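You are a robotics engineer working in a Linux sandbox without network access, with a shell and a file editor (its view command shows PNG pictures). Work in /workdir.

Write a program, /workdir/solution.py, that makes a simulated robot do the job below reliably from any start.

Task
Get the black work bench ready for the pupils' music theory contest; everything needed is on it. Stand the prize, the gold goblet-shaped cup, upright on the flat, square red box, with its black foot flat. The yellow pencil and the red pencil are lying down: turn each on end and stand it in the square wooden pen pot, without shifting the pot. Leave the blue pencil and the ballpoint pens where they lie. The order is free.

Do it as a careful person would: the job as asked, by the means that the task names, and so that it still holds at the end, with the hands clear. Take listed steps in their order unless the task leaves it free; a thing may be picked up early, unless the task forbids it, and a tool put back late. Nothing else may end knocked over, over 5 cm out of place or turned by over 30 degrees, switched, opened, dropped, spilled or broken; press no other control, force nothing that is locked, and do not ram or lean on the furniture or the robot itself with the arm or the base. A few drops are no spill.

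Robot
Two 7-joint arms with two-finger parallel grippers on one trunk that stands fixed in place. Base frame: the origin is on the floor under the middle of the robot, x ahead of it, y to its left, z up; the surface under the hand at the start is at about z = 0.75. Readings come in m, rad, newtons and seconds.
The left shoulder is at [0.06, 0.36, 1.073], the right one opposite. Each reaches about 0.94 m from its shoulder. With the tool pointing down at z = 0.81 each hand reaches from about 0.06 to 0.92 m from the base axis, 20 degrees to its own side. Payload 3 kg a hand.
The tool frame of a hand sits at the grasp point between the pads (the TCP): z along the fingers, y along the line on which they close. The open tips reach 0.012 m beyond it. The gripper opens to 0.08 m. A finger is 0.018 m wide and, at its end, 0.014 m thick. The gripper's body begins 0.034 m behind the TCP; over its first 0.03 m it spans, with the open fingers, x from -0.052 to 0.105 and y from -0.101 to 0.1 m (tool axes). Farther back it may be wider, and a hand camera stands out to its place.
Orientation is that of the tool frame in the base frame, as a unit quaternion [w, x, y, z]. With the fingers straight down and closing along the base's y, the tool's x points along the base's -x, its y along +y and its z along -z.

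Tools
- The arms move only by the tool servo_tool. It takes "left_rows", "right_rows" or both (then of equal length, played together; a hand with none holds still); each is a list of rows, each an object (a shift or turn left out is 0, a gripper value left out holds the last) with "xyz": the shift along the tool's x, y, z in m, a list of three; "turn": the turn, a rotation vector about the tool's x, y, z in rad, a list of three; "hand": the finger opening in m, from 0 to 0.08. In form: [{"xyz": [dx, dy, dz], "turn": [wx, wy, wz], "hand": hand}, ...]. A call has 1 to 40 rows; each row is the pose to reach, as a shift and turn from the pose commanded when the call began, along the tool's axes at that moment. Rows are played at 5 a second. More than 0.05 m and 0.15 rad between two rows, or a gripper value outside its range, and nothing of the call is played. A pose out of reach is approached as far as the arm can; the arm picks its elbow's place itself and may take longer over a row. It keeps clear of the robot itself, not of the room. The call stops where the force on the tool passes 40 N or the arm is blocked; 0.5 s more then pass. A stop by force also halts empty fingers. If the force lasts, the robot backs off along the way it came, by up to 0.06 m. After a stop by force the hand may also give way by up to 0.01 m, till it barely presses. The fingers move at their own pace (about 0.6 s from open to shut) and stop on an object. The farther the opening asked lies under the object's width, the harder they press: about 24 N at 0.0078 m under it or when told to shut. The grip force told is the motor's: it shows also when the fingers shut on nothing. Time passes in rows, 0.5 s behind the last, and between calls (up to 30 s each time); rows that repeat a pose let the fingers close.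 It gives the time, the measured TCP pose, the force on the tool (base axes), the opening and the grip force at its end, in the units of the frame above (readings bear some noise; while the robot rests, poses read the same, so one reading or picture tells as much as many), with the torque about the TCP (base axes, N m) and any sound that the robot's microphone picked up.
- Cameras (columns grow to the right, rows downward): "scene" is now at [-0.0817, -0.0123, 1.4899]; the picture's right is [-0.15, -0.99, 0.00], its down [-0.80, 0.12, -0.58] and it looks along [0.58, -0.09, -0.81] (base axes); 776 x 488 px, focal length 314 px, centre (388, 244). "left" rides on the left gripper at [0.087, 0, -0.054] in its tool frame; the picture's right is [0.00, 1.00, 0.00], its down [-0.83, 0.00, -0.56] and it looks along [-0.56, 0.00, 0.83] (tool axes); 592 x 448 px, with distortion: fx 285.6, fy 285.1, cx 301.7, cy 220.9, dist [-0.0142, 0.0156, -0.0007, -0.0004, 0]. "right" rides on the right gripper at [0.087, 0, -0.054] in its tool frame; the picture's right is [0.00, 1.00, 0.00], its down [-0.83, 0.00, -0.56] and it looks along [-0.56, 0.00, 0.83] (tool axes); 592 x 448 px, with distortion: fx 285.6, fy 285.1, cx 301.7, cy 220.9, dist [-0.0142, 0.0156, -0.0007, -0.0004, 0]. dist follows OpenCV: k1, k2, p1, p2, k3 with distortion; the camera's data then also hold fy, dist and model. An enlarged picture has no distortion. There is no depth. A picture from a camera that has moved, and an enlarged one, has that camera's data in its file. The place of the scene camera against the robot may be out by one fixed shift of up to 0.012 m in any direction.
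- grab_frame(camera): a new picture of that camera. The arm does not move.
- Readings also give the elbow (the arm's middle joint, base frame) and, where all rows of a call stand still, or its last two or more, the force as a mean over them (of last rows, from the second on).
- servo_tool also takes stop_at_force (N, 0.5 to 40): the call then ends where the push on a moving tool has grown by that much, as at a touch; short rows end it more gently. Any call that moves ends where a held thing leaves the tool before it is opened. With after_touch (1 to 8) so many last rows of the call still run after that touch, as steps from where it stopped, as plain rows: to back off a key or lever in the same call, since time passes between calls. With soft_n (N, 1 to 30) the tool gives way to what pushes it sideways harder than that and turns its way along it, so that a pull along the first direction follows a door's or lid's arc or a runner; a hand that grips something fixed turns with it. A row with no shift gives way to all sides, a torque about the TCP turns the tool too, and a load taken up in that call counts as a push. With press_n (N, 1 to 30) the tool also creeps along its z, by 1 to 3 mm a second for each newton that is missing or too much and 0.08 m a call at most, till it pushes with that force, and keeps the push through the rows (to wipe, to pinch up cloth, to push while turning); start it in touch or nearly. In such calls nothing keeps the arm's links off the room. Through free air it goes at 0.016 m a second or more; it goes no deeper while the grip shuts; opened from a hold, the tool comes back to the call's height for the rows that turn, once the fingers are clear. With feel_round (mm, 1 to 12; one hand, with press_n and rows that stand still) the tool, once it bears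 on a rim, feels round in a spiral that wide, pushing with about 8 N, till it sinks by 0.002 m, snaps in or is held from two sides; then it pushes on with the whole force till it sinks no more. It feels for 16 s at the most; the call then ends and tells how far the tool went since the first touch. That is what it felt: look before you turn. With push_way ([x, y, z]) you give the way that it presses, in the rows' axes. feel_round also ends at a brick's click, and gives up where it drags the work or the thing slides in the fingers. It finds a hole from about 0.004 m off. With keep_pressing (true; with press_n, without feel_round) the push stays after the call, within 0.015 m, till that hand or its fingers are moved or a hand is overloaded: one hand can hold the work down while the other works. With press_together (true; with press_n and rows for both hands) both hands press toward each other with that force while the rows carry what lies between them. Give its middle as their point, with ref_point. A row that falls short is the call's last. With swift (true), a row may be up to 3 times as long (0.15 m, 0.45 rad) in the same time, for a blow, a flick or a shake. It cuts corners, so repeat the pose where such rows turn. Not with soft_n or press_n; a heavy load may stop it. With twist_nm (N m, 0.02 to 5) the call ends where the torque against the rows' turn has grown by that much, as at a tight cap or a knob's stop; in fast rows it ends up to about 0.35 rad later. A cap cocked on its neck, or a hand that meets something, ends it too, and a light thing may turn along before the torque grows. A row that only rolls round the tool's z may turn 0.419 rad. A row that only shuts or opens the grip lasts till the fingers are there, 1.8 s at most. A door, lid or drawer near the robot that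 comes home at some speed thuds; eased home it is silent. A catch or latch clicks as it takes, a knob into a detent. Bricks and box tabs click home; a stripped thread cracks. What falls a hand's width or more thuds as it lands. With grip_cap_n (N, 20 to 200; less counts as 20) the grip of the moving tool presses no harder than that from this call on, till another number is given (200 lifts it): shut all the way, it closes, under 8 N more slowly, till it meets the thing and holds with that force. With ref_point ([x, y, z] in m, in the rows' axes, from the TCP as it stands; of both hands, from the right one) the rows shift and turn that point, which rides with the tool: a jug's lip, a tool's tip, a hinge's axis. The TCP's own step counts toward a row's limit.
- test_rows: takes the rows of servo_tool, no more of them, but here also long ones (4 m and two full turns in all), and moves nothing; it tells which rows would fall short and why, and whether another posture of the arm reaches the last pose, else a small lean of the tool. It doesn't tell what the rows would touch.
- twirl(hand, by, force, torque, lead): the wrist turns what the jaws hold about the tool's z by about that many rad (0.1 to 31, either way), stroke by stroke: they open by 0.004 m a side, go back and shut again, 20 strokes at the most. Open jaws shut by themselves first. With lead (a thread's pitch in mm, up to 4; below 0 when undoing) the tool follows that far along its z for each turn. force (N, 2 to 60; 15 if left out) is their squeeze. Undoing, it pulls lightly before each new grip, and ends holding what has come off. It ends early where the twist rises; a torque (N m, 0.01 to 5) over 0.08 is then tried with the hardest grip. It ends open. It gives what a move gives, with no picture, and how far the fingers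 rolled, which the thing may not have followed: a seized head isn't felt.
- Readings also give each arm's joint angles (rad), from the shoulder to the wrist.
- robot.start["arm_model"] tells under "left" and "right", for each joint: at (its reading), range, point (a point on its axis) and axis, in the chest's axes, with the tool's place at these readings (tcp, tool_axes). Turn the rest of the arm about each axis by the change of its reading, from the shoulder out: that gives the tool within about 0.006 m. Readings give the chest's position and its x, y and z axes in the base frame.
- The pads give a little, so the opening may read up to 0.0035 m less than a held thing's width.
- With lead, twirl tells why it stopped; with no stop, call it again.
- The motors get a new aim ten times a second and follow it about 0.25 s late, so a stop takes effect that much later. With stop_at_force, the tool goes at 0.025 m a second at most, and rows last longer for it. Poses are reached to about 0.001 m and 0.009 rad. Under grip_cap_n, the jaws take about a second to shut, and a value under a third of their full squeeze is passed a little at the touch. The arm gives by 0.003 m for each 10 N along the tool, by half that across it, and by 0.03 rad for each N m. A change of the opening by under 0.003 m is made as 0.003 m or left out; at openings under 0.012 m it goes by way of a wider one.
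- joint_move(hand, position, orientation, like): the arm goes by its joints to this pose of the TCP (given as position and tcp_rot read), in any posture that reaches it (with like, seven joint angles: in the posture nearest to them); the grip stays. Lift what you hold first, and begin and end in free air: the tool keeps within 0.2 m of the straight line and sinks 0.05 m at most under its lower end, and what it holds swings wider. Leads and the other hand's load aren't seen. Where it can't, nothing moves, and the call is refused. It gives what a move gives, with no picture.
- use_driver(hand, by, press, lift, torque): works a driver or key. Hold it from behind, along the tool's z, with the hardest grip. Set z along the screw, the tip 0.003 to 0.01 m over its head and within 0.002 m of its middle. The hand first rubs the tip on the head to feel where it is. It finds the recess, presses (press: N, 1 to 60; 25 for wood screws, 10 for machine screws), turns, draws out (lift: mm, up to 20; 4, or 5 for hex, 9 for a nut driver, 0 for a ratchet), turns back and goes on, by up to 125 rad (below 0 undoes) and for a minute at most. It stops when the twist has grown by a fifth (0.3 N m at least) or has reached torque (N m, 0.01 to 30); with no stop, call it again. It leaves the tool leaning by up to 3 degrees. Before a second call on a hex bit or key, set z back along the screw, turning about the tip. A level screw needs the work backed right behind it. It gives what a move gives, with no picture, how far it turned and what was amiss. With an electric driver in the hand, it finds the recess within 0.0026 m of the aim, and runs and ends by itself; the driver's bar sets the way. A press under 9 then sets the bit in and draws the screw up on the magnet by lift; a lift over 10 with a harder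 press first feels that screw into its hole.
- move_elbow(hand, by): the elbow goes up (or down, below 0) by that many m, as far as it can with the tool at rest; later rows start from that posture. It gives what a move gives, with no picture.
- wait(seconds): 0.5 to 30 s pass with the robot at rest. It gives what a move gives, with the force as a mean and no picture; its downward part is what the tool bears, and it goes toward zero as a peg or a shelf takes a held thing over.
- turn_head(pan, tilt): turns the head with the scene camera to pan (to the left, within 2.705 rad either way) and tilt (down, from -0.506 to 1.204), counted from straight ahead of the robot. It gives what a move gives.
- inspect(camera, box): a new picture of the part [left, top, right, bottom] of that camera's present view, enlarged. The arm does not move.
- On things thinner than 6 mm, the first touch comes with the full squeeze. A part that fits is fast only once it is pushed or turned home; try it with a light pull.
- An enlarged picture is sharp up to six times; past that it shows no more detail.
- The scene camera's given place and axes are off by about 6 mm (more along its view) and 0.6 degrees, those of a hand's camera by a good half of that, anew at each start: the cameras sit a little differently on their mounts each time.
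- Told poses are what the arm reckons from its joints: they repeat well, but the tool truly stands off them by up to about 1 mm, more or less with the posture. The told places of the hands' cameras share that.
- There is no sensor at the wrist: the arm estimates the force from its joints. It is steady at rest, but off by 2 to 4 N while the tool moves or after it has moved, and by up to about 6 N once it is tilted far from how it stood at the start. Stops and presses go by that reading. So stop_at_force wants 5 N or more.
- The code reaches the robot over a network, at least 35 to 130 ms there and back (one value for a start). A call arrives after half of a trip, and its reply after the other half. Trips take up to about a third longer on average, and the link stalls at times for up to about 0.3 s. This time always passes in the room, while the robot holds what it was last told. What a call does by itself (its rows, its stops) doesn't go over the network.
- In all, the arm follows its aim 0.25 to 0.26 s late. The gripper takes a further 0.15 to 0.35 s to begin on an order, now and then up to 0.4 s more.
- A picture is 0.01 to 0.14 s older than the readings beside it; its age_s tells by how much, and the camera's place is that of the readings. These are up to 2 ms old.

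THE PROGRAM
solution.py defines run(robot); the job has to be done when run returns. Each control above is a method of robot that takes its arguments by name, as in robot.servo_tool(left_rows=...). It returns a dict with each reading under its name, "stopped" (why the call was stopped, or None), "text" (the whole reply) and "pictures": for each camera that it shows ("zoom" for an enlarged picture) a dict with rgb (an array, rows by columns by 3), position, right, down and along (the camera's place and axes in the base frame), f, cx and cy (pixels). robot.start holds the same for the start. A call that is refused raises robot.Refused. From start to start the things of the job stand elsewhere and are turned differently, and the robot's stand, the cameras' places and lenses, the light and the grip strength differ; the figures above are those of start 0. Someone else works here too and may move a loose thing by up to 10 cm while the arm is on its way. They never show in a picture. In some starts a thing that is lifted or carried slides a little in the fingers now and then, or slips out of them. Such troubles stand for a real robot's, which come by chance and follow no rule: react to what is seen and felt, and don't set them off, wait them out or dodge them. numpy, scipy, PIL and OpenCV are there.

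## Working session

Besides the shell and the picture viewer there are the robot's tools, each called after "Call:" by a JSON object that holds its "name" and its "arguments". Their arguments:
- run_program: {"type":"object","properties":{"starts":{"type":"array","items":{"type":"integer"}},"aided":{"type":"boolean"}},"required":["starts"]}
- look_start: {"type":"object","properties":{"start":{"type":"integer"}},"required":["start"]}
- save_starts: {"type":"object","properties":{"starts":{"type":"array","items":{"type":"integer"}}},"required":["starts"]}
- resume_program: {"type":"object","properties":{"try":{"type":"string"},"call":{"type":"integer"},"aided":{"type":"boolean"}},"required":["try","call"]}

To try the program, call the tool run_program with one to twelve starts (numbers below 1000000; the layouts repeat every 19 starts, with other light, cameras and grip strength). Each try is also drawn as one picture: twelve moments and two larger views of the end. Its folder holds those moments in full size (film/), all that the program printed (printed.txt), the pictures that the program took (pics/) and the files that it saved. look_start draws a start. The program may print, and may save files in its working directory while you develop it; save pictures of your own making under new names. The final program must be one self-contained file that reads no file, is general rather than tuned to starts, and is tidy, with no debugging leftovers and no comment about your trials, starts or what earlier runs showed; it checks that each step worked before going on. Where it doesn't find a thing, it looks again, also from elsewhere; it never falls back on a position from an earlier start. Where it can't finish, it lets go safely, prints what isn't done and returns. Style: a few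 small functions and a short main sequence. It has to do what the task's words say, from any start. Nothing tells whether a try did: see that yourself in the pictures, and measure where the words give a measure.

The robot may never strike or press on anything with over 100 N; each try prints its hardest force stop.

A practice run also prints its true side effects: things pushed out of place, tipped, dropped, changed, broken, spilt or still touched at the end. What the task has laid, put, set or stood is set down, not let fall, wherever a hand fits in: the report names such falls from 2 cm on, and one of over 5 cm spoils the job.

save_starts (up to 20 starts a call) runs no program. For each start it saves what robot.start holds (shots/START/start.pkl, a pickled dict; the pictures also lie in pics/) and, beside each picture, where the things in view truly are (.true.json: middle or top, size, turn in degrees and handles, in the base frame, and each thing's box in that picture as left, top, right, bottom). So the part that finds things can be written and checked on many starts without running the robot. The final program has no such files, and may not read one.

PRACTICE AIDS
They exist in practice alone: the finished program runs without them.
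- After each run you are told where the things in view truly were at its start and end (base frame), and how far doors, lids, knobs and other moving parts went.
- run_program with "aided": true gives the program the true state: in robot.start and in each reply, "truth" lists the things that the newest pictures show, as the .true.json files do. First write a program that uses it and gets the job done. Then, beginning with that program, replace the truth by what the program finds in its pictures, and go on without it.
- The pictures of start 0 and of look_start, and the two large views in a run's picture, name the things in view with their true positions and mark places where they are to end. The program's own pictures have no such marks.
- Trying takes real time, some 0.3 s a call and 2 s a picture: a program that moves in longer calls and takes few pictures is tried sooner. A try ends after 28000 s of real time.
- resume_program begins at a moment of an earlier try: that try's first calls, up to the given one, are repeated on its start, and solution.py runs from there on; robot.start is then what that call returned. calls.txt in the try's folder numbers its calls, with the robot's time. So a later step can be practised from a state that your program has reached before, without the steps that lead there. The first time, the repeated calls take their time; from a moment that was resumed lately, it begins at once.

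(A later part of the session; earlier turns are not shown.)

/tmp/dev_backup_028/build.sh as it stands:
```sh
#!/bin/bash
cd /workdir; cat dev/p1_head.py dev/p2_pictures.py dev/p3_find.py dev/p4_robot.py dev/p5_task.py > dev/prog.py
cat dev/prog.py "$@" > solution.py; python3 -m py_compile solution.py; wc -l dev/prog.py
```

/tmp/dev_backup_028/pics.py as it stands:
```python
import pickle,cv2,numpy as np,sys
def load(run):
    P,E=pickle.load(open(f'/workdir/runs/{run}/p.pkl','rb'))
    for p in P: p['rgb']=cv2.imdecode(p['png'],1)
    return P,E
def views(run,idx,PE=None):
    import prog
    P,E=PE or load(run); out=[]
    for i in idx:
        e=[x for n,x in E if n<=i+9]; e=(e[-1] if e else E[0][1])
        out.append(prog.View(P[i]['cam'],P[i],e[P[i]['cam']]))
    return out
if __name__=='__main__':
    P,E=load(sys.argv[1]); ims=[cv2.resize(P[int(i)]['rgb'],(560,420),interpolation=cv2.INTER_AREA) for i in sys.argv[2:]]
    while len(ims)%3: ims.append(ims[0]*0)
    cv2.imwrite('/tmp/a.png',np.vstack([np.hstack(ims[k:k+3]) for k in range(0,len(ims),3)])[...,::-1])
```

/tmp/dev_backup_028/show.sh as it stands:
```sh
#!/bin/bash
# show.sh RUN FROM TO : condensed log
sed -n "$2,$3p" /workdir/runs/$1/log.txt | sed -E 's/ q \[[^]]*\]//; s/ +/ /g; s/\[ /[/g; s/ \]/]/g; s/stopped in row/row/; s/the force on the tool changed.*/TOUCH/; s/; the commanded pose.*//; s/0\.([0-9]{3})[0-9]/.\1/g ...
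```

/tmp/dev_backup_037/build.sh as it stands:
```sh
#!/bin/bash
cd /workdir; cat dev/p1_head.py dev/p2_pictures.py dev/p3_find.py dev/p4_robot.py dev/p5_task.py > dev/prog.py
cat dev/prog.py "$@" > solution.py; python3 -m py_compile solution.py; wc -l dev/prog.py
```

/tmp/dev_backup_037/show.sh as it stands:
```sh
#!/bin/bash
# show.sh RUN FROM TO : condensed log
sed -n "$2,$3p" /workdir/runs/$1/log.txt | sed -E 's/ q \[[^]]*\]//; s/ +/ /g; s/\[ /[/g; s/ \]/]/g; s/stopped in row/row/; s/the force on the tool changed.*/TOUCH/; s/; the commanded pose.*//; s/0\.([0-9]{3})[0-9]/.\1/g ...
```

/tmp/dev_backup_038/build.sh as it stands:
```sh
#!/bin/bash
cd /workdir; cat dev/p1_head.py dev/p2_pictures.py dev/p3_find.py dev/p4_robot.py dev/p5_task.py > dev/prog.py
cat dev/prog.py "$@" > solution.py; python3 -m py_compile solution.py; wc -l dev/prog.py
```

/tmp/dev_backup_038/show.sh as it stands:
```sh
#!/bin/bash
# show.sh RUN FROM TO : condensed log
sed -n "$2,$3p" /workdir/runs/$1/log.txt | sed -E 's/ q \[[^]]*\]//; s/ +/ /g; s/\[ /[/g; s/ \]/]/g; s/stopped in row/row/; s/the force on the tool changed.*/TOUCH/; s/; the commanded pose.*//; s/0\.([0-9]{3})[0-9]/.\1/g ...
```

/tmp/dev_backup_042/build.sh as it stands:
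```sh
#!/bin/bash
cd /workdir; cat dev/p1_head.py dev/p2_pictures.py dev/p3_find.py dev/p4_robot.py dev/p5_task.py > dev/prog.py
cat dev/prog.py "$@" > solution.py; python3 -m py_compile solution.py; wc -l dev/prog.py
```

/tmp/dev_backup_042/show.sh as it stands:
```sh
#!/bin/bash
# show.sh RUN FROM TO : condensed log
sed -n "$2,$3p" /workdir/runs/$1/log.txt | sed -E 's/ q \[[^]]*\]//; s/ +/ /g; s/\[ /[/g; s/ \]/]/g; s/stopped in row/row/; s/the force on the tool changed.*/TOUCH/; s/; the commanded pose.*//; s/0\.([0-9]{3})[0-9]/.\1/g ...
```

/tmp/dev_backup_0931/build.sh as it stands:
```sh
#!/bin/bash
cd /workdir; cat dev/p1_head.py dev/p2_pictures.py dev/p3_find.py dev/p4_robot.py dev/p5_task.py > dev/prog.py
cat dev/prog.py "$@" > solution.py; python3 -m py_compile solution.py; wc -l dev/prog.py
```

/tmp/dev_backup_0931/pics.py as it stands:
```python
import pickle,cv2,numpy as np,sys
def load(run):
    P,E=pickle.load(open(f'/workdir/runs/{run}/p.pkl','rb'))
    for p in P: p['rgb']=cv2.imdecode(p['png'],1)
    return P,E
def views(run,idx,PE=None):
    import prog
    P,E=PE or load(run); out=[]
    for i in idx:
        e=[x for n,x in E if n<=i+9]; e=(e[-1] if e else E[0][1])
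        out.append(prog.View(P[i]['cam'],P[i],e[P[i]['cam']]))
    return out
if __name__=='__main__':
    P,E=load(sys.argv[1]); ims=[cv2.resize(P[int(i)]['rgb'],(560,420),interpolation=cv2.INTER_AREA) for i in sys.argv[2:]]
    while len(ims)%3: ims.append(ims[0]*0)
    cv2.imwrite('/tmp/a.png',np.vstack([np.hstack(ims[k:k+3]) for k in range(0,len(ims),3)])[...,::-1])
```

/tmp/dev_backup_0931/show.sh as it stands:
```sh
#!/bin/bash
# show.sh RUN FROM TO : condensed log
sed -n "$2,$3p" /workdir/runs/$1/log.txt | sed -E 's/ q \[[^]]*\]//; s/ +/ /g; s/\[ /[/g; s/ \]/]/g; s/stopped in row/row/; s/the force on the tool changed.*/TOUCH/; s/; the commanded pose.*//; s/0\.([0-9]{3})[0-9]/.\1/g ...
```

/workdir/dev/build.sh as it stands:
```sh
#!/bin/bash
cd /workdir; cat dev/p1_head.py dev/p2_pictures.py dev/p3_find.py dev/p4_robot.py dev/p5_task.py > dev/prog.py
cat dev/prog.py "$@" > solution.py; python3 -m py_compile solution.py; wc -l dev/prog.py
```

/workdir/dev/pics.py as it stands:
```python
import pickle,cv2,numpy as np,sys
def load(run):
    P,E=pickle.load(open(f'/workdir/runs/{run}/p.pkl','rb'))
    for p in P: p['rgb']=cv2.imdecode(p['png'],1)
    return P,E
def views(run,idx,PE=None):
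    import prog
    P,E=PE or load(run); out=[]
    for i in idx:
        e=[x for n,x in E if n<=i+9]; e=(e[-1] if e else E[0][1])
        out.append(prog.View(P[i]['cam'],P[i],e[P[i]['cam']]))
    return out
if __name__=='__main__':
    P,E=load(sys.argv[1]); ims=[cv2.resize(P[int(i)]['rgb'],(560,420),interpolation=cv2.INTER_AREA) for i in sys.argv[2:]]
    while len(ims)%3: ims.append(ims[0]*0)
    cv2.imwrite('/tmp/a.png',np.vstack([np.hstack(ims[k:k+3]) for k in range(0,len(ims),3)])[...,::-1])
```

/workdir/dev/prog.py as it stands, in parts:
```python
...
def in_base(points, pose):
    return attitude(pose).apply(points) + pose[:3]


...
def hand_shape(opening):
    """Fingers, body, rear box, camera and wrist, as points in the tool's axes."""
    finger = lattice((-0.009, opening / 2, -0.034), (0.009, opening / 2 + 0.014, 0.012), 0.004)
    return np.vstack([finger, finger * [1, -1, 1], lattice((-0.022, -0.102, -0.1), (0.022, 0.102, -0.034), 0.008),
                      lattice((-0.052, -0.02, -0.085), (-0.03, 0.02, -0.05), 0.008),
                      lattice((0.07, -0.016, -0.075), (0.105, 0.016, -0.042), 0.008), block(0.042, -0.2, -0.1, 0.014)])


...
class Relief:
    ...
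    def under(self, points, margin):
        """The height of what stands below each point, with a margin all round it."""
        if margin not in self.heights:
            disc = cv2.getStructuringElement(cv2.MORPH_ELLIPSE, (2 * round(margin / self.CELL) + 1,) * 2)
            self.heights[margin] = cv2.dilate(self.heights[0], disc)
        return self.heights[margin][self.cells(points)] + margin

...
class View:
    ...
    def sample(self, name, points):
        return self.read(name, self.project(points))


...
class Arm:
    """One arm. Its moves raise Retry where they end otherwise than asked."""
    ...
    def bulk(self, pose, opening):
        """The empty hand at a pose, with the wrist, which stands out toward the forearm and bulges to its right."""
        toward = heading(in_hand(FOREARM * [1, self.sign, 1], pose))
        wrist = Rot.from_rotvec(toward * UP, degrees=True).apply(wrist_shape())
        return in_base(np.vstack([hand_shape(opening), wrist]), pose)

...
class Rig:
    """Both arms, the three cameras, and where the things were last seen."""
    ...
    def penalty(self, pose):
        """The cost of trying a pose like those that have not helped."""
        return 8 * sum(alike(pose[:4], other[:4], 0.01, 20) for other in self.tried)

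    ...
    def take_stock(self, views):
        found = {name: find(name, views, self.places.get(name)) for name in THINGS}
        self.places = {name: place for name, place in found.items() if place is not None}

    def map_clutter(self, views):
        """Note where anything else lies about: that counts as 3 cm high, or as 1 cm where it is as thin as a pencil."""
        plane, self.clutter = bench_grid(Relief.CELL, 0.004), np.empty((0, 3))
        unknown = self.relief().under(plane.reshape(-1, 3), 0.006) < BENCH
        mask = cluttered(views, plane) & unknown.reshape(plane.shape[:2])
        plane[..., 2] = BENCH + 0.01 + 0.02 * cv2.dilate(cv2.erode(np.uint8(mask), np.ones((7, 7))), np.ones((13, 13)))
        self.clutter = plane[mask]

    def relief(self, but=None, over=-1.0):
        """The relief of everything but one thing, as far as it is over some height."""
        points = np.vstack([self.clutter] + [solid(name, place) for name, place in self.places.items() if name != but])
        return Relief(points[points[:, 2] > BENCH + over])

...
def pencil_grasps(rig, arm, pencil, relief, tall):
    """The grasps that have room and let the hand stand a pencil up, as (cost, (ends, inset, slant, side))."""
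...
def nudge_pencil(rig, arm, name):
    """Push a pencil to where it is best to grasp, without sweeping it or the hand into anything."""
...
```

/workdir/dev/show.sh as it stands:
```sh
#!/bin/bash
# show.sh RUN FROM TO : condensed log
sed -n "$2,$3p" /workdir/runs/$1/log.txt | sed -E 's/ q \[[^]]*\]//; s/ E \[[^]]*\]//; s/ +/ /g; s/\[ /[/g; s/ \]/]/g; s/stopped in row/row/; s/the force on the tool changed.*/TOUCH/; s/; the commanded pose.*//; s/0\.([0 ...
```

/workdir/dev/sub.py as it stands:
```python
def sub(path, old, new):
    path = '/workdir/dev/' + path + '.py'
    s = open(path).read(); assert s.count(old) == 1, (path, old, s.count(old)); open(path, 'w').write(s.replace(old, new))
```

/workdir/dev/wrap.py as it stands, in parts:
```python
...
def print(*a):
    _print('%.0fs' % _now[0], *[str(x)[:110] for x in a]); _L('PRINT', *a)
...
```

Call:
{"name": "run_program", "arguments": {"starts": [90021,90022,90028,90030], "aided": true}}

```text
start 90021: the program ran to its end; ended at 263 s after 165 calls; force stops 0; side effects: none; picture: runs/059_start90021/film.png
truly, at the start (base frame, m): cup trophy middle [0.413, -0.003, 0.85], turned 39.0 degrees; medal box middle [0.391, -0.248, 0.767], turned -68.0 degrees; pencil middle [0.71, 0.202, 0.754], turned -6.0 degrees; pen pot top [0.54, 0.08, 0.755], turned 0.0 degrees; pencil middle [0.71, 0.167, 0.754], turned -2.0 degrees; battery tester test key middle [0.663, -0.17, 0.774], slid to -0.0 (shut 0.0, open 0.003); pen pot middle [0.54, 0.08, 0.795], turned 0.0 degrees; battery tester middle [0.698, -0.17, 0.761], turned -90.0 degrees; air conditioner remote battery cover middle [0.654, -0.01, 0.78], turned to 0.0 degrees (shut 0.0, open 115.0); air conditioner remote timer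 key middle [0.702, -0.026, 0.774], slid to -0.0 (shut 0.0, open 0.003); mobile phone home key middle [0.666, -0.307, 0.759], slid to -0.0 (shut 0.0, open 0.001); air conditioner remote swing key middle [0.726, -0.026, 0.774], slid to -0.0 (shut 0.0, open 0.003); air conditioner remote cooler key middle [0.702, 0.006, 0.774], slid to -0.0 (shut 0.0, open 0.003); air conditioner remote mode key middle [0.75, -0.026, 0.774], slid to -0.0 (shut 0.0, open 0.003); air conditioner remote warmer key middle [0.726, 0.006, 0.774], slid to -0.0 (shut 0.0, open 0.003); air conditioner remote middle [0.72, -0.01, 0.761], turned -90.0 degrees
truly, at the end (base frame, m): cup trophy middle [0.388, -0.248, 0.885], turned 42.0 degrees; medal box middle [0.392, -0.248, 0.767], turned -68.0 degrees; pencil middle [0.507, 0.113, 0.835], turned -46.0 degrees; pen pot top [0.54, 0.08, 0.755], turned 0.0 degrees; pencil middle [0.573, 0.107, 0.835], turned -166.0 degrees; label printer power key middle [0.674, -0.444, 0.776], slid to -0.0 (shut 0.0, open 0.003); label printer letter z key middle [0.699, -0.442, 0.776], slid to -0.0 (shut 0.0, open 0.003); label printer letter a key middle [0.717, -0.437, 0.776], slid to -0.0 (shut 0.0, open 0.003); label printer letter q key middle [0.735, -0.432, 0.776], slid to -0.0 (shut 0.0, open 0.003); label printer letter w key middle [0.735, -0.449, 0.776], slid to -0.0 (shut 0.0, open 0.003); mobile phone home key middle [0.666, -0.307, 0.759], slid to -0.0 (shut 0.0, open 0.001); label printer clear key middle [0.674, -0.49, 0.776], slid to -0.0 (shut 0.0, open 0.003); mobile phone middle [0.73, -0.3, 0.754], turned -84.0 degrees; label printer battery cover middle [0.801, -0.455, 0.782], turned to 0.0 degrees (shut 0.0, open 115.0); battery tester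 test key middle [0.663, -0.17, 0.774], slid to -0.0 (shut 0.0, open 0.003); label printer middle [0.762, -0.51, 0.771], turned -90.0 degrees
truly, parts that move: battery tester test key slides from 0 (shut) to 3 (open) mm: -0 at the start, -0 to -0 on the way, -0 at the end; air conditioner remote battery cover turns from 0 (shut) to 115 (open) degrees: 0 at the start, 0 to 0 on the way, 0 at the end; air conditioner remote timer key slides from 0 (shut) to 3 (open) mm: -0 at the start, -0 to -0 on the way, -0 at the end; mobile phone home key slides from 0 (shut) to 1 (open) mm: -0 at the start, -0 to -0 on the way, -0 at the end; air conditioner remote swing key slides from 0 (shut) to 3 (open) mm: -0 at the start, -0 to -0 on the way, -0 at the end; air conditioner remote cooler key slides from 0 (shut) to 3 (open) mm: -0 at the start, -0 to -0 on the way, -0 at the end; air conditioner remote mode key slides from 0 (shut) to 3 (open) mm: -0 at the start, -0 to -0 on the way, -0 at the end; air conditioner remote warmer key slides from 0 (shut) to 3 (open) mm: -0 at the start, -0 to -0 on the way, -0 at the end
161s While placing the yellow pencil: the planned grasp no longer fits the yellow pencil
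262s All in place.

start 90022: the program ran to its end; ended at 206 s after 128 calls; force stops 0; side effects: none; picture: runs/059_start90022/film.png
truly, at the start (base frame, m): cup trophy middle [0.576, -0.12, 0.85], turned 92.0 degrees; medal box middle [0.609, -0.304, 0.767], turned -135.0 degrees; pencil middle [0.76, 0.202, 0.754], turned -6.0 degrees; pen pot top [0.59, 0.08, 0.755], turned 0.0 degrees; pencil middle [0.76, 0.167, 0.754], turned -2.0 degrees; battery tester test key middle [0.713, -0.17, 0.774], slid to -0.0 (shut 0.0, open 0.003); mobile phone home key middle [0.716, -0.307, 0.759], slid to -0.0 (shut 0.0, open 0.001); battery tester middle [0.748, -0.17, 0.761], turned -90.0 degrees; label printer power key middle [0.724, -0.444, 0.776], slid to -0.0 (shut 0.0, open 0.003); mobile phone middle [0.78, -0.3, 0.754], turned -84.0 degrees; battery tester bay spring middle [0.78, -0.145, 0.768], slid to -0.0 (shut 0.0, open 0.003); label printer letter z key middle [0.749, -0.442, 0.776], slid to -0.0 (shut 0.0, open 0.003); label printer letter a key middle [0.767, -0.437, 0.776], slid to -0.0 (shut 0.0, open 0.003); label printer letter x key middle [0.749, -0.459, 0.776], slid to -0.0 (shut 0.0, open 0.003); air conditioner remote battery cover middle [0.704, -0.01, 0.78], turned to 0.0 degrees (shut 0.0, open 115.0); pen pot middle [0.59, 0.08, 0.795], turned 0.0 degrees
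truly, at the end (base frame, m): cup trophy middle [0.607, -0.303, 0.885], turned 92.0 degrees; medal box middle [0.609, -0.304, 0.767], turned -135.0 degrees; pencil middle [0.56, 0.113, 0.835], turned -56.0 degrees; pencil middle [0.623, 0.113, 0.835], turned -130.0 degrees; label printer power key middle [0.724, -0.444, 0.776], slid to -0.0 (shut 0.0, open 0.003); label printer letter z key middle [0.749, -0.442, 0.776], slid to -0.0 (shut 0.0, open 0.003); label printer letter a key middle [0.767, -0.437, 0.776], slid to -0.0 (shut 0.0, open 0.003); mobile phone home key middle [0.716, -0.307, 0.759], slid to -0.0 (shut 0.0, open 0.001); label printer letter s key middle [0.767, -0.454, 0.776], slid to -0.0 (shut 0.0, open 0.003); label printer letter q key middle [0.785, -0.432, 0.776], slid to -0.0 (shut 0.0, open 0.003); label printer clear key middle [0.724, -0.49, 0.776], slid to -0.0 (shut 0.0, open 0.003); label printer letter w key middle [0.785, -0.449, 0.776], slid to -0.0 (shut 0.0, open 0.003); mobile phone middle [0.78, -0.3, 0.754], turned -84.0 degrees; battery tester test key middle [0.713, -0.17, 0.774], slid to -0.0 (shut 0.0, open 0.003); label printer battery cover middle [0.851, -0.455, 0.782], turned to 0.0 degrees (shut 0.0, open 115.0); label printer print key middle [0.724, -0.565, 0.776], slid to -0.0 (shut 0.0, open 0.003)
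truly, parts that move: battery tester test key slides from 0 (shut) to 3 (open) mm: -0 at the start, -0 to -0 on the way, -0 at the end; mobile phone home key slides from 0 (shut) to 1 (open) mm: -0 at the start, -0 to -0 on the way, -0 at the end; label printer power key slides from 0 (shut) to 3 (open) mm: -0 at the start, -0 to -0 on the way, -0 at the end; battery tester bay spring slides from 0 (shut) to 3 (open) mm: -0 at the start, -0 to -0 on the way, -0 at the end; label printer letter z key slides from 0 (shut) to 3 (open) mm: -0 at the start, -0 to -0 on the way, -0 at the end; label printer letter a key slides from 0 (shut) to 3 (open) mm: -0 at the start, -0 to -0 on the way, -0 at the end; label printer letter x key slides from 0 (shut) to 3 (open) mm: -0 at the start, -0 to -0 on the way, -0 at the end; air conditioner remote battery cover turns from 0 (shut) to 115 (open) degrees: 0 at the start, 0 to 0 on the way, 0 at the end
206s All in place.

start 90028: the program ran to its end; ended at 216 s after 132 calls; force stops 0; side effects: none; picture: runs/059_start90028/film.png
truly, at the start (base frame, m): cup trophy middle [0.559, -0.191, 0.85], turned 151.0 degrees; medal box middle [0.667, -0.356, 0.767], turned 124.0 degrees; pencil middle [0.81, 0.252, 0.754], turned -6.0 degrees; pencil middle [0.81, 0.217, 0.754], turned -2.0 degrees; pen pot middle [0.64, 0.13, 0.795], turned 0.0 degrees; air conditioner remote battery cover middle [0.754, 0.04, 0.78], turned to 0.0 degrees (shut 0.0, open 115.0); mobile phone home key middle [0.766, -0.257, 0.759], slid to -0.0 (shut 0.0, open 0.001); pencil middle [0.81, 0.182, 0.754], turned 2.0 degrees
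truly, at the end (base frame, m): cup trophy middle [0.666, -0.356, 0.885], turned 152.0 degrees; medal box middle [0.667, -0.356, 0.767], turned 124.0 degrees; pencil middle [0.609, 0.163, 0.835], turned -61.0 degrees; pencil middle [0.673, 0.158, 0.835], turned -165.0 degrees; label printer power key middle [0.774, -0.394, 0.776], slid to -0.0 (shut 0.0, open 0.003); label printer clear key middle [0.774, -0.44, 0.776], slid to -0.0 (shut 0.0, open 0.003); label printer letter z key middle [0.799, -0.392, 0.776], slid to -0.0 (shut 0.0, open 0.003); label printer letter x key middle [0.799, -0.409, 0.776], slid to -0.0 (shut 0.0, open 0.003); label printer letter c key middle [0.799, -0.426, 0.776], slid to -0.0 (shut 0.0, open 0.003); label printer letter a key middle [0.817, -0.387, 0.776], slid to -0.0 (shut 0.0, open 0.003); label printer letter v key middle [0.799, -0.443, 0.776], slid to -0.0 (shut 0.0, open 0.003); label printer letter s key middle [0.817, -0.404, 0.776], slid to -0.0 (shut 0.0, open 0.003); label printer letter d key middle [0.817, -0.421, 0.776], slid to -0.0 (shut 0.0, open 0.003); label printer letter f key middle [0.817, -0.438, 0.776], slid to -0.0 (shut 0.0, open 0.003); label printer letter q key middle [0.835, -0.382, 0.776], slid to -0.0 (shut 0.0, open 0.003); label printer letter w key middle [0.835, -0.399, 0.776], slid to -0.0 (shut 0.0, open 0.003)
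truly, parts that move: air conditioner remote battery cover turns from 0 (shut) to 115 (open) degrees: 0 at the start, 0 to 0 on the way, 0 at the end; mobile phone home key slides from 0 (shut) to 1 (open) mm: -0 at the start, -0 to -0 on the way, -0 at the end; label printer power key slides from 0 (shut) to 3 (open) mm: -0 at the start, -0 to -0 on the way, -0 at the end; label printer clear key slides from 0 (shut) to 3 (open) mm: -0 at the start, -0 to -0 on the way, -0 at the end; label printer letter z key slides from 0 (shut) to 3 (open) mm: -0 at the start, -0 to -0 on the way, -0 at the end; label printer letter x key slides from 0 (shut) to 3 (open) mm: -0 at the start, -0 to -0 on the way, -0 at the end; label printer letter c key slides from 0 (shut) to 3 (open) mm: -0 at the start, -0 to -0 on the way, -0 at the end; label printer letter a key slides from 0 (shut) to 3 (open) mm: -0 at the start, -0 to -0 on the way, -0 at the end
215s All in place.

start 90030: the program ran to its end; ended at 346 s after 216 calls; force stops 0; side effects: none; picture: runs/059_start90030/film.png
truly, at the start (base frame, m): cup trophy middle [0.487, -0.071, 0.85], turned -84.0 degrees; medal box middle [0.483, -0.27, 0.767], turned 0.0 degrees; pencil middle [0.71, 0.152, 0.754], turned -6.0 degrees; pencil middle [0.71, 0.117, 0.754], turned -2.0 degrees; pen pot middle [0.54, 0.03, 0.795], turned 0.0 degrees; battery tester test key middle [0.663, -0.22, 0.774], slid to -0.0 (shut 0.0, open 0.003); air conditioner remote battery cover middle [0.654, -0.06, 0.78], turned to 0.0 degrees (shut 0.0, open 115.0); pencil middle [0.71, 0.082, 0.754], turned 2.0 degrees; air conditioner remote timer key middle [0.702, -0.076, 0.774], slid to -0.0 (shut 0.0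, open 0.003); battery tester middle [0.698, -0.22, 0.761], turned -90.0 degrees; air conditioner remote cooler key middle [0.702, -0.044, 0.774], slid to -0.0 (shut 0.0, open 0.003); battery tester bay spring middle [0.73, -0.195, 0.768], slid to -0.0 (shut 0.0, open 0.003); air conditioner remote swing key middle [0.726, -0.076, 0.774], slid to -0.0 (shut 0.0, open 0.003); air conditioner remote warmer key middle [0.726, -0.044, 0.774], slid to -0.0 (shut 0.0, open 0.003); air conditioner remote middle [0.72, -0.06, 0.761], turned -90.0 degrees; pencil eraser middle [0.87, 0.12, 0.756], turned 20.0 degrees
truly, at the end (base frame, m): cup trophy middle [0.479, -0.27, 0.885], turned -84.0 degrees; medal box middle [0.483, -0.27, 0.767], turned 0.0 degrees; pencil middle [0.507, 0.063, 0.835], turned -50.0 degrees; pencil middle [0.573, 0.063, 0.834], turned -123.0 degrees; mobile phone home key middle [0.666, -0.357, 0.759], slid to -0.0 (shut 0.0, open 0.001); label printer power key middle [0.674, -0.494, 0.776], slid to -0.0 (shut 0.0, open 0.003); battery tester test key middle [0.663, -0.22, 0.774], slid to -0.0 (shut 0.0, open 0.003); mobile phone middle [0.73, -0.35, 0.754], turned -84.0 degrees; battery tester middle [0.698, -0.22, 0.761], turned -90.0 degrees; label printer clear key middle [0.674, -0.54, 0.776], slid to -0.0 (shut 0.0, open 0.003); battery tester bay spring middle [0.73, -0.195, 0.768], slid to -0.0 (shut 0.0, open 0.003); label printer battery cover middle [0.801, -0.505, 0.782], turned to 0.0 degrees (shut 0.0, open 115.0); label printer middle [0.762, -0.56, 0.771], turned -90.0 degrees; headphones middle [0.572, 0.595, 0.77], turned 100.0 degrees; label printer print key middle [0.674, -0.615, 0.776], slid to -0.0 (shut 0.0, open 0.003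)
truly, parts that move: battery tester test key slides from 0 (shut) to 3 (open) mm: -0 at the start, -0 to -0 on the way, -0 at the end; air conditioner remote battery cover turns from 0 (shut) to 115 (open) degrees: 0 at the start, 0 to 0 on the way, 0 at the end; air conditioner remote timer key slides from 0 (shut) to 3 (open) mm: -0 at the start, -0 to -0 on the way, -0 at the end; air conditioner remote cooler key slides from 0 (shut) to 3 (open) mm: -0 at the start, -0 to -0 on the way, -0 at the end; battery tester bay spring slides from 0 (shut) to 3 (open) mm: -0 at the start, -0 to -0 on the way, -0 at the end; air conditioner remote swing key slides from 0 (shut) to 3 (open) mm: -0 at the start, -0 to -0 on the way, -0 at the end; air conditioner remote warmer key slides from 0 (shut) to 3 (open) mm: -0 at the start, -0 to -0 on the way, -0 at the end; air conditioner remote mode key slides from 0 (shut) to 3 (open) mm: -0 at the start, -0 to -0 on the way, -0 at the end
113s While placing the red pencil: the planned grasp no longer fits the red pencil
183s While placing the red pencil: no grasp on the red pencil has room and is in reach
346s All in place.
```

```bash
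cd /workdir; for r in 90021 90022 90028 90030; do echo $r; grep "ROOM\|GRASP\|PRINT" runs/059_start$r/log.txt; done; R=059_start90030; a=$(grep -n PRINT runs/$R/log.txt | sed -n 1p | cut -d: -f1); dev/show.sh $R $a 999 | grep -v " test \|see .* \(box\|cup\|pot\)\|1\.[01][0-9]*\] \[.* w 0\?.0[0-9]* \|CAL" | cut -c1-130 | head -24
```

```text
90021
ROOM near [0.008, 0.008, 0.004]
GRASP [0.6627 0.1699 0.7639] [0.012, 15, 1] room 0.008 0.012
ROOM near [0.012, 0.02, 0.02]
GRASP [0.6649 0.2075 0.7639] [0.012, 15, 1] room 0.02 0.02
PRINT While placing the yellow pencil: the planned grasp no longer fits the yellow pencil
ROOM near [0.02, 0.02, 0.02]
GRASP [0.7348 0.2315 0.7639] [0.012, 15, 1] room 0.02 0.02
PRINT All in place.
90022
ROOM near [0.008, 0.008, 0.004]
GRASP [0.7141 0.1695 0.7639] [0.012, 15, 1] room 0.008 0.012
ROOM near [0.012, 0.02, 0.02]
GRASP [0.7151 0.207  0.7639] [0.012, 15, 1] room 0.02 0.02
PRINT All in place.
90028
ROOM near [0.004, 0.004, 0.004]
GRASP [0.7653 0.2191 0.7639] [0.012, 15, 1] room 0.004 0.012
ROOM near [0.012, 0.02, 0.02]
GRASP [0.7666 0.2567 0.7639] [0.012, 15, 1] room 0.02 0.02
PRINT All in place.
90030
ROOM near [0.008, 0.008, 0.004]
GRASP [0.6618 0.1196 0.7639] [0.012, 15, 1] room 0.008 0.012
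PRINT While placing the red pencil: the planned grasp no longer fits the red pencil
ROOM near [0, 0, 0]
PRINT While placing the red pencil: no grasp on the red pencil has room and is in reach
ROOM near [0.002, 0, 0]
GRASP [0.7012 0.1179 0.7639] [0.004, 15, 1] room 0.002 0.02
ROOM near [0.012, 0.02, 0.02]
GRASP [0.6624 0.1573 0.7639] [0.012, 15, 1] room 0.02 0.02
PRINT All in place.
PRINT While placing the red pencil: the planned grasp no longer fits the red pencil
 see 38 yellow [.722 .150 .753] lean 90 hd -6 105/134/132/117/122/156/91/139/155 ERR [12. -1. -0.] -6/30 2.0s
 see 38 red [.766 0.103 .753] lean 90 hd -3 131/153/150/138/148/160/135/134/164 ERR [11. -1. -0.] -2/30 2.2s
ROOM near [0, 0, 0]
 see 41 red [0.766 .102 .753] lean 90 hd -3 159/159/148 ERR [11. -2. -1.] -2/30 0.3s
117 177.5 l 17 [.764 .092 .804] [-93.3 22.1 0.1] F [-1.6, -0.3, -0.1] w 0.0 29.8 
118 181.1 l 15 [.765 0.093 .768] [-93.3 22.1 0.2] F [-1.7, 1.4, 4.8] w 0.0 29.3 7 
119 183.1 l 7 [.765 .106 .767] [-93.4 22.1 0.1] F [-0.9, -0.1, 0.1] w 0.0 29.6 7 
PRINT While placing the red pencil: no grasp on the red pencil has room and is in reach
 see 50 yellow [.722 .150 .753] lean 90 hd -6 108/128/123/119/129/158/91/136/154 ERR [13. -1. -0.] -6/30 1.9s
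 see 50 red [0.767 .113 .753] lean 90 hd -4 133/153/147/142/154/164/136/132/165 ERR [11. -1. -0.] -3/30 2.1s
ROOM near [0.002, 0, 0]
GRASP [.701 .117 .763] [0.004, 15, 1] room 0.002 0.02
147 238.3 l 19 [.700 .118 .902] [-3.7 14.9 0.2] F [-0.5, -0.3, -1.3] w .019 0.1 
 see 53 red [.768 .114 .753] lean 90 hd 177 152/152/155 ERR [12. -0. -1.] -3/30 0.3s
151 240.6 l 3 [.702 .118 0.903] [-3.6 14.9 0.2] F [-0.7, -0.2, -1.5] w .019 0.0 
152 246.1 l 22 [.702 .118 .803] [-3.4 14.8 -0.1] F [-0.8, -0.3, -1.2] w .019 0.0 7 
 see 56 red [0.769 .114 .753] lean 90 hd 177 72/166/122 ERR [13. -0. -1.] -3/30 0.3s
156 249.8 l 10 [.703 .118 .764] [-3.4 15. -0.1] F [-1.0, 0.1, 0.2] w .019 0.1 7 
157 251.3 l 2 [.703 .118 .764] [-3.4 15. -0.1] F [-1.3, -0.2, -0.3] w .006 38.1 
159 253.1 l 5 [.703 0.119 .837] [-3.4 15.1 -0.1] F [-0.3, -0.4, -1.2] w .006 37.8 
 see 59 red [.565 .057 .960] lean 4 hd 32 134/121/121 ERR [-1. 0. -11.] -140/89 0.2s
166 265.8 l 21 [.569 .069 .917] [105. -77.8 3.6] F [-3.1, -1.2, -0.5] w .006 38.0 7 
167 270.1 l 36 [0.57 .069 .887] [105.1 -77.8 3.5] F [-2.4, -1.4, 1.6] w .006 38.2 7 row 18 (left hand): TOUCH
```

```bash
cd /workdir/dev; cat > /tmp/cl.py <<'E'
import sys; sys.path.insert(0,'/workdir/dev')
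import pics, prog, numpy as np, cv2
from prog import *
ims=[]
for run,last in (('059_start90030',50),('059_start90028',8),('057_start90018',56),('056_start10',74)):
    vs=pics.views(run,range(last-8,last+1))
    rig=Rig.__new__(Rig); rig.places={}; rig.take_stock(vs); rig.map_clutter(vs)
    c=rig.places['red'].mean(0)
    y,x=np.meshgrid(np.arange(c[1]+0.08,c[1]-0.08,-0.0005)[:320],np.arange(c[0]+0.12,c[0]-0.16,-0.0005)[:560])
    P=np.dstack([x,y,0*x+0.754]); g=np.nanmedian([v.sample('grey',P) for v in vs],0)
    h=rig.relief(but='red').under(P.reshape(-1,3),0).reshape(x.shape)
    im=np.dstack([np.uint8(np.clip(g*500,0,255))]*3)
    for lev,col in ((0.75,(0,255,0)),(0.77,(0,0,255))):
        cv2.drawContours(im,cv2.findContours(np.uint8(h>lev),cv2.RETR_LIST,cv2.CHAIN_APPROX_NONE)[0],-1,col,1)
    ims.append(im)
cv2.imwrite('/tmp/a.png',np.hstack(ims))
E
python3 /tmp/cl.py
```

```text
(no output)
```

View /tmp/a.png

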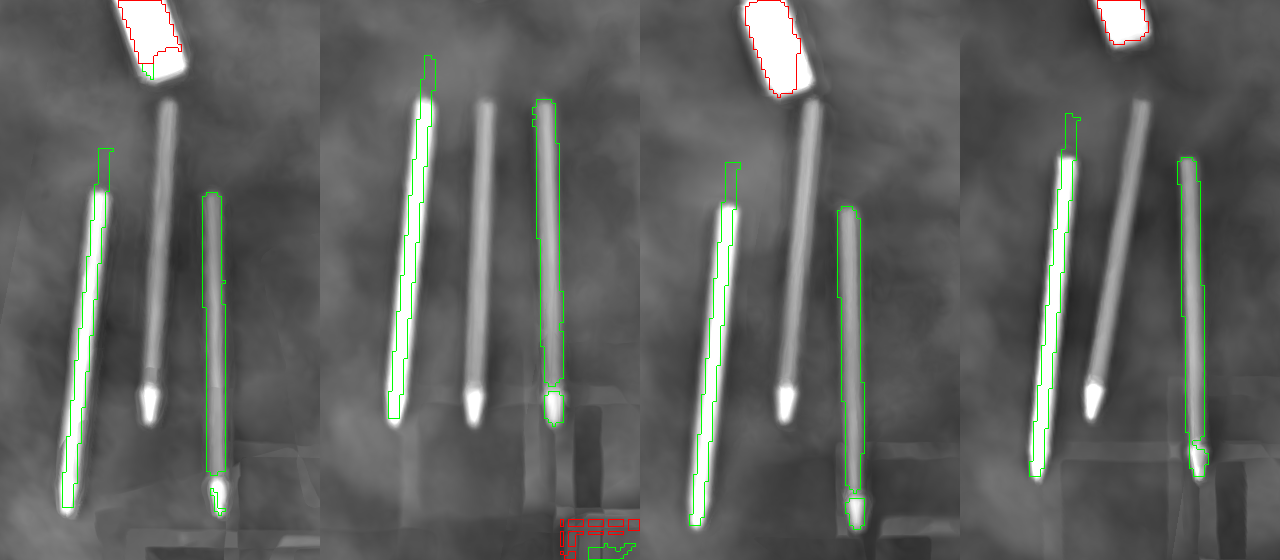

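```bash
cd /workdir/dev; python3 - <<'E'
from sub import sub
sub('p5_task', '''            grasps = pencil_grasps(rig, arm, sweep[-1, [0, -1]], relief, tall)
            options.append((min((cost for cost, _ in grasps), default=50) + rig.penalty(poses[0]), poses))
''', '''            costs = [cost for cost, _ in pencil_grasps(rig, arm, sweep[-1, [0, -1]], relief, tall)]
            graze = relief.overlap(in_base(hand, poses[0]))
            options.append((min(costs, default=50) + graze / 10 + rig.penalty(poses[0]), poses))
''')
sub('p1_head', '''    def room(self, points):''', '''    def overlap(self, points):
        return np.sum(points[:, 2] < self.under(points, 0))

    def room(self, points):''')
sub('p5_task', "tall.room(in_base(hand, pose)) and relief.room(in_base(upper, pose))", "tall.room(arm.bulk(pose, 0)) and relief.room(in_base(upper, pose))")
E
./build.sh; cat > /tmp/nu.py <<'E'
import sys,time; sys.path.insert(0,'/workdir/dev')
import pics, prog, numpy as np, cv2
from prog import *
np.set_printoptions(precision=3,suppress=True,linewidth=200)
for run,last in (('059_start90030',38),('057_start90018',38),('056_start10',56),('056_start10',74)):
    vs=pics.views(run,range(last-8,last+1))
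    rig=Rig.__new__(Rig); rig.places={}; rig.tried=[]; rig.take_stock(vs); rig.map_clutter(vs)
    arm=Arm.__new__(Arm); arm.sign=1; out=[]
    arm.reaches=lambda *p: out.append(p[1:]) 
    t=time.time(); nudge_pencil(rig,arm,'red'); print(run, rig.places['red'].ravel(), len(out), '%.1fs'%(time.time()-t))
    rel=rig.relief(but='red')
    for a,b in out[:4]: print('   ',a,(b-a)[:2], rel.overlap(in_base(hand_shape(0),a)))
E
python3 /tmp/nu.py
```

```text
1024 dev/prog.py
059_start90030 [0.836 0.099 0.754 0.696 0.107 0.753] 23 1.2s
    [  0.703   0.097   0.766 -93.148  22.      0.   ] [0.001 0.014] 11
    [  0.703   0.097   0.766  86.852 -22.      0.   ] [0.001 0.014] 11
    [ 0.864  0.073  0.764 41.852  0.     0.   ] [-0.025  0.028] 0
    [   0.864    0.073    0.764 -138.148    0.       0.   ] [-0.025  0.028] 0
057_start90018 [0.893 0.149 0.755 0.753 0.155 0.755] 10 0.6s
    [  0.76    0.146   0.766 -92.751  22.      0.   ] [0.001 0.014] 20
    [  0.76    0.146   0.766  87.249 -22.      0.   ] [0.001 0.014] 20
    [  0.823   0.143   0.766 -92.751  22.      0.   ] [0.001 0.014] 40
    [  0.823   0.143   0.766  87.249 -22.      0.   ] [0.001 0.014] 40
056_start10 [0.918 0.201 0.754 0.778 0.208 0.754] 17 1.0s
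    [  0.785   0.199   0.766 -92.848  22.      0.   ] [0.001 0.014] 11
    [  0.785   0.199   0.766  87.152 -22.      0.   ] [0.001 0.014] 11
    [  0.848   0.196   0.766 -92.848  22.      0.   ] [0.001 0.014] 23
    [  0.848   0.196   0.766  87.152 -22.      0.   ] [0.001 0.014] 23
056_start10 [0.918 0.207 0.755 0.78  0.232 0.753] 20 1.1s
    [ 0.789  0.24   0.766 80.064 22.    -0.   ] [-0.002 -0.014] 0
    [  0.789   0.24    0.766 -99.936 -22.      0.   ] [-0.002 -0.014] 0
    [ 0.851  0.229  0.766 80.064 22.    -0.   ] [-0.002 -0.014] 0
    [  0.851   0.229   0.766 -99.936 -22.      0.   ] [-0.002 -0.014] 0
```

```bash
cd /workdir; dev/build.sh; awk 'length>120' solution.py | wc -l; cp solution.py dev/final_f.py; md5sum solution.py
```

```text
1024 dev/prog.py
0
cf514312617970260b2bd05deb04ef97  solution.py
```

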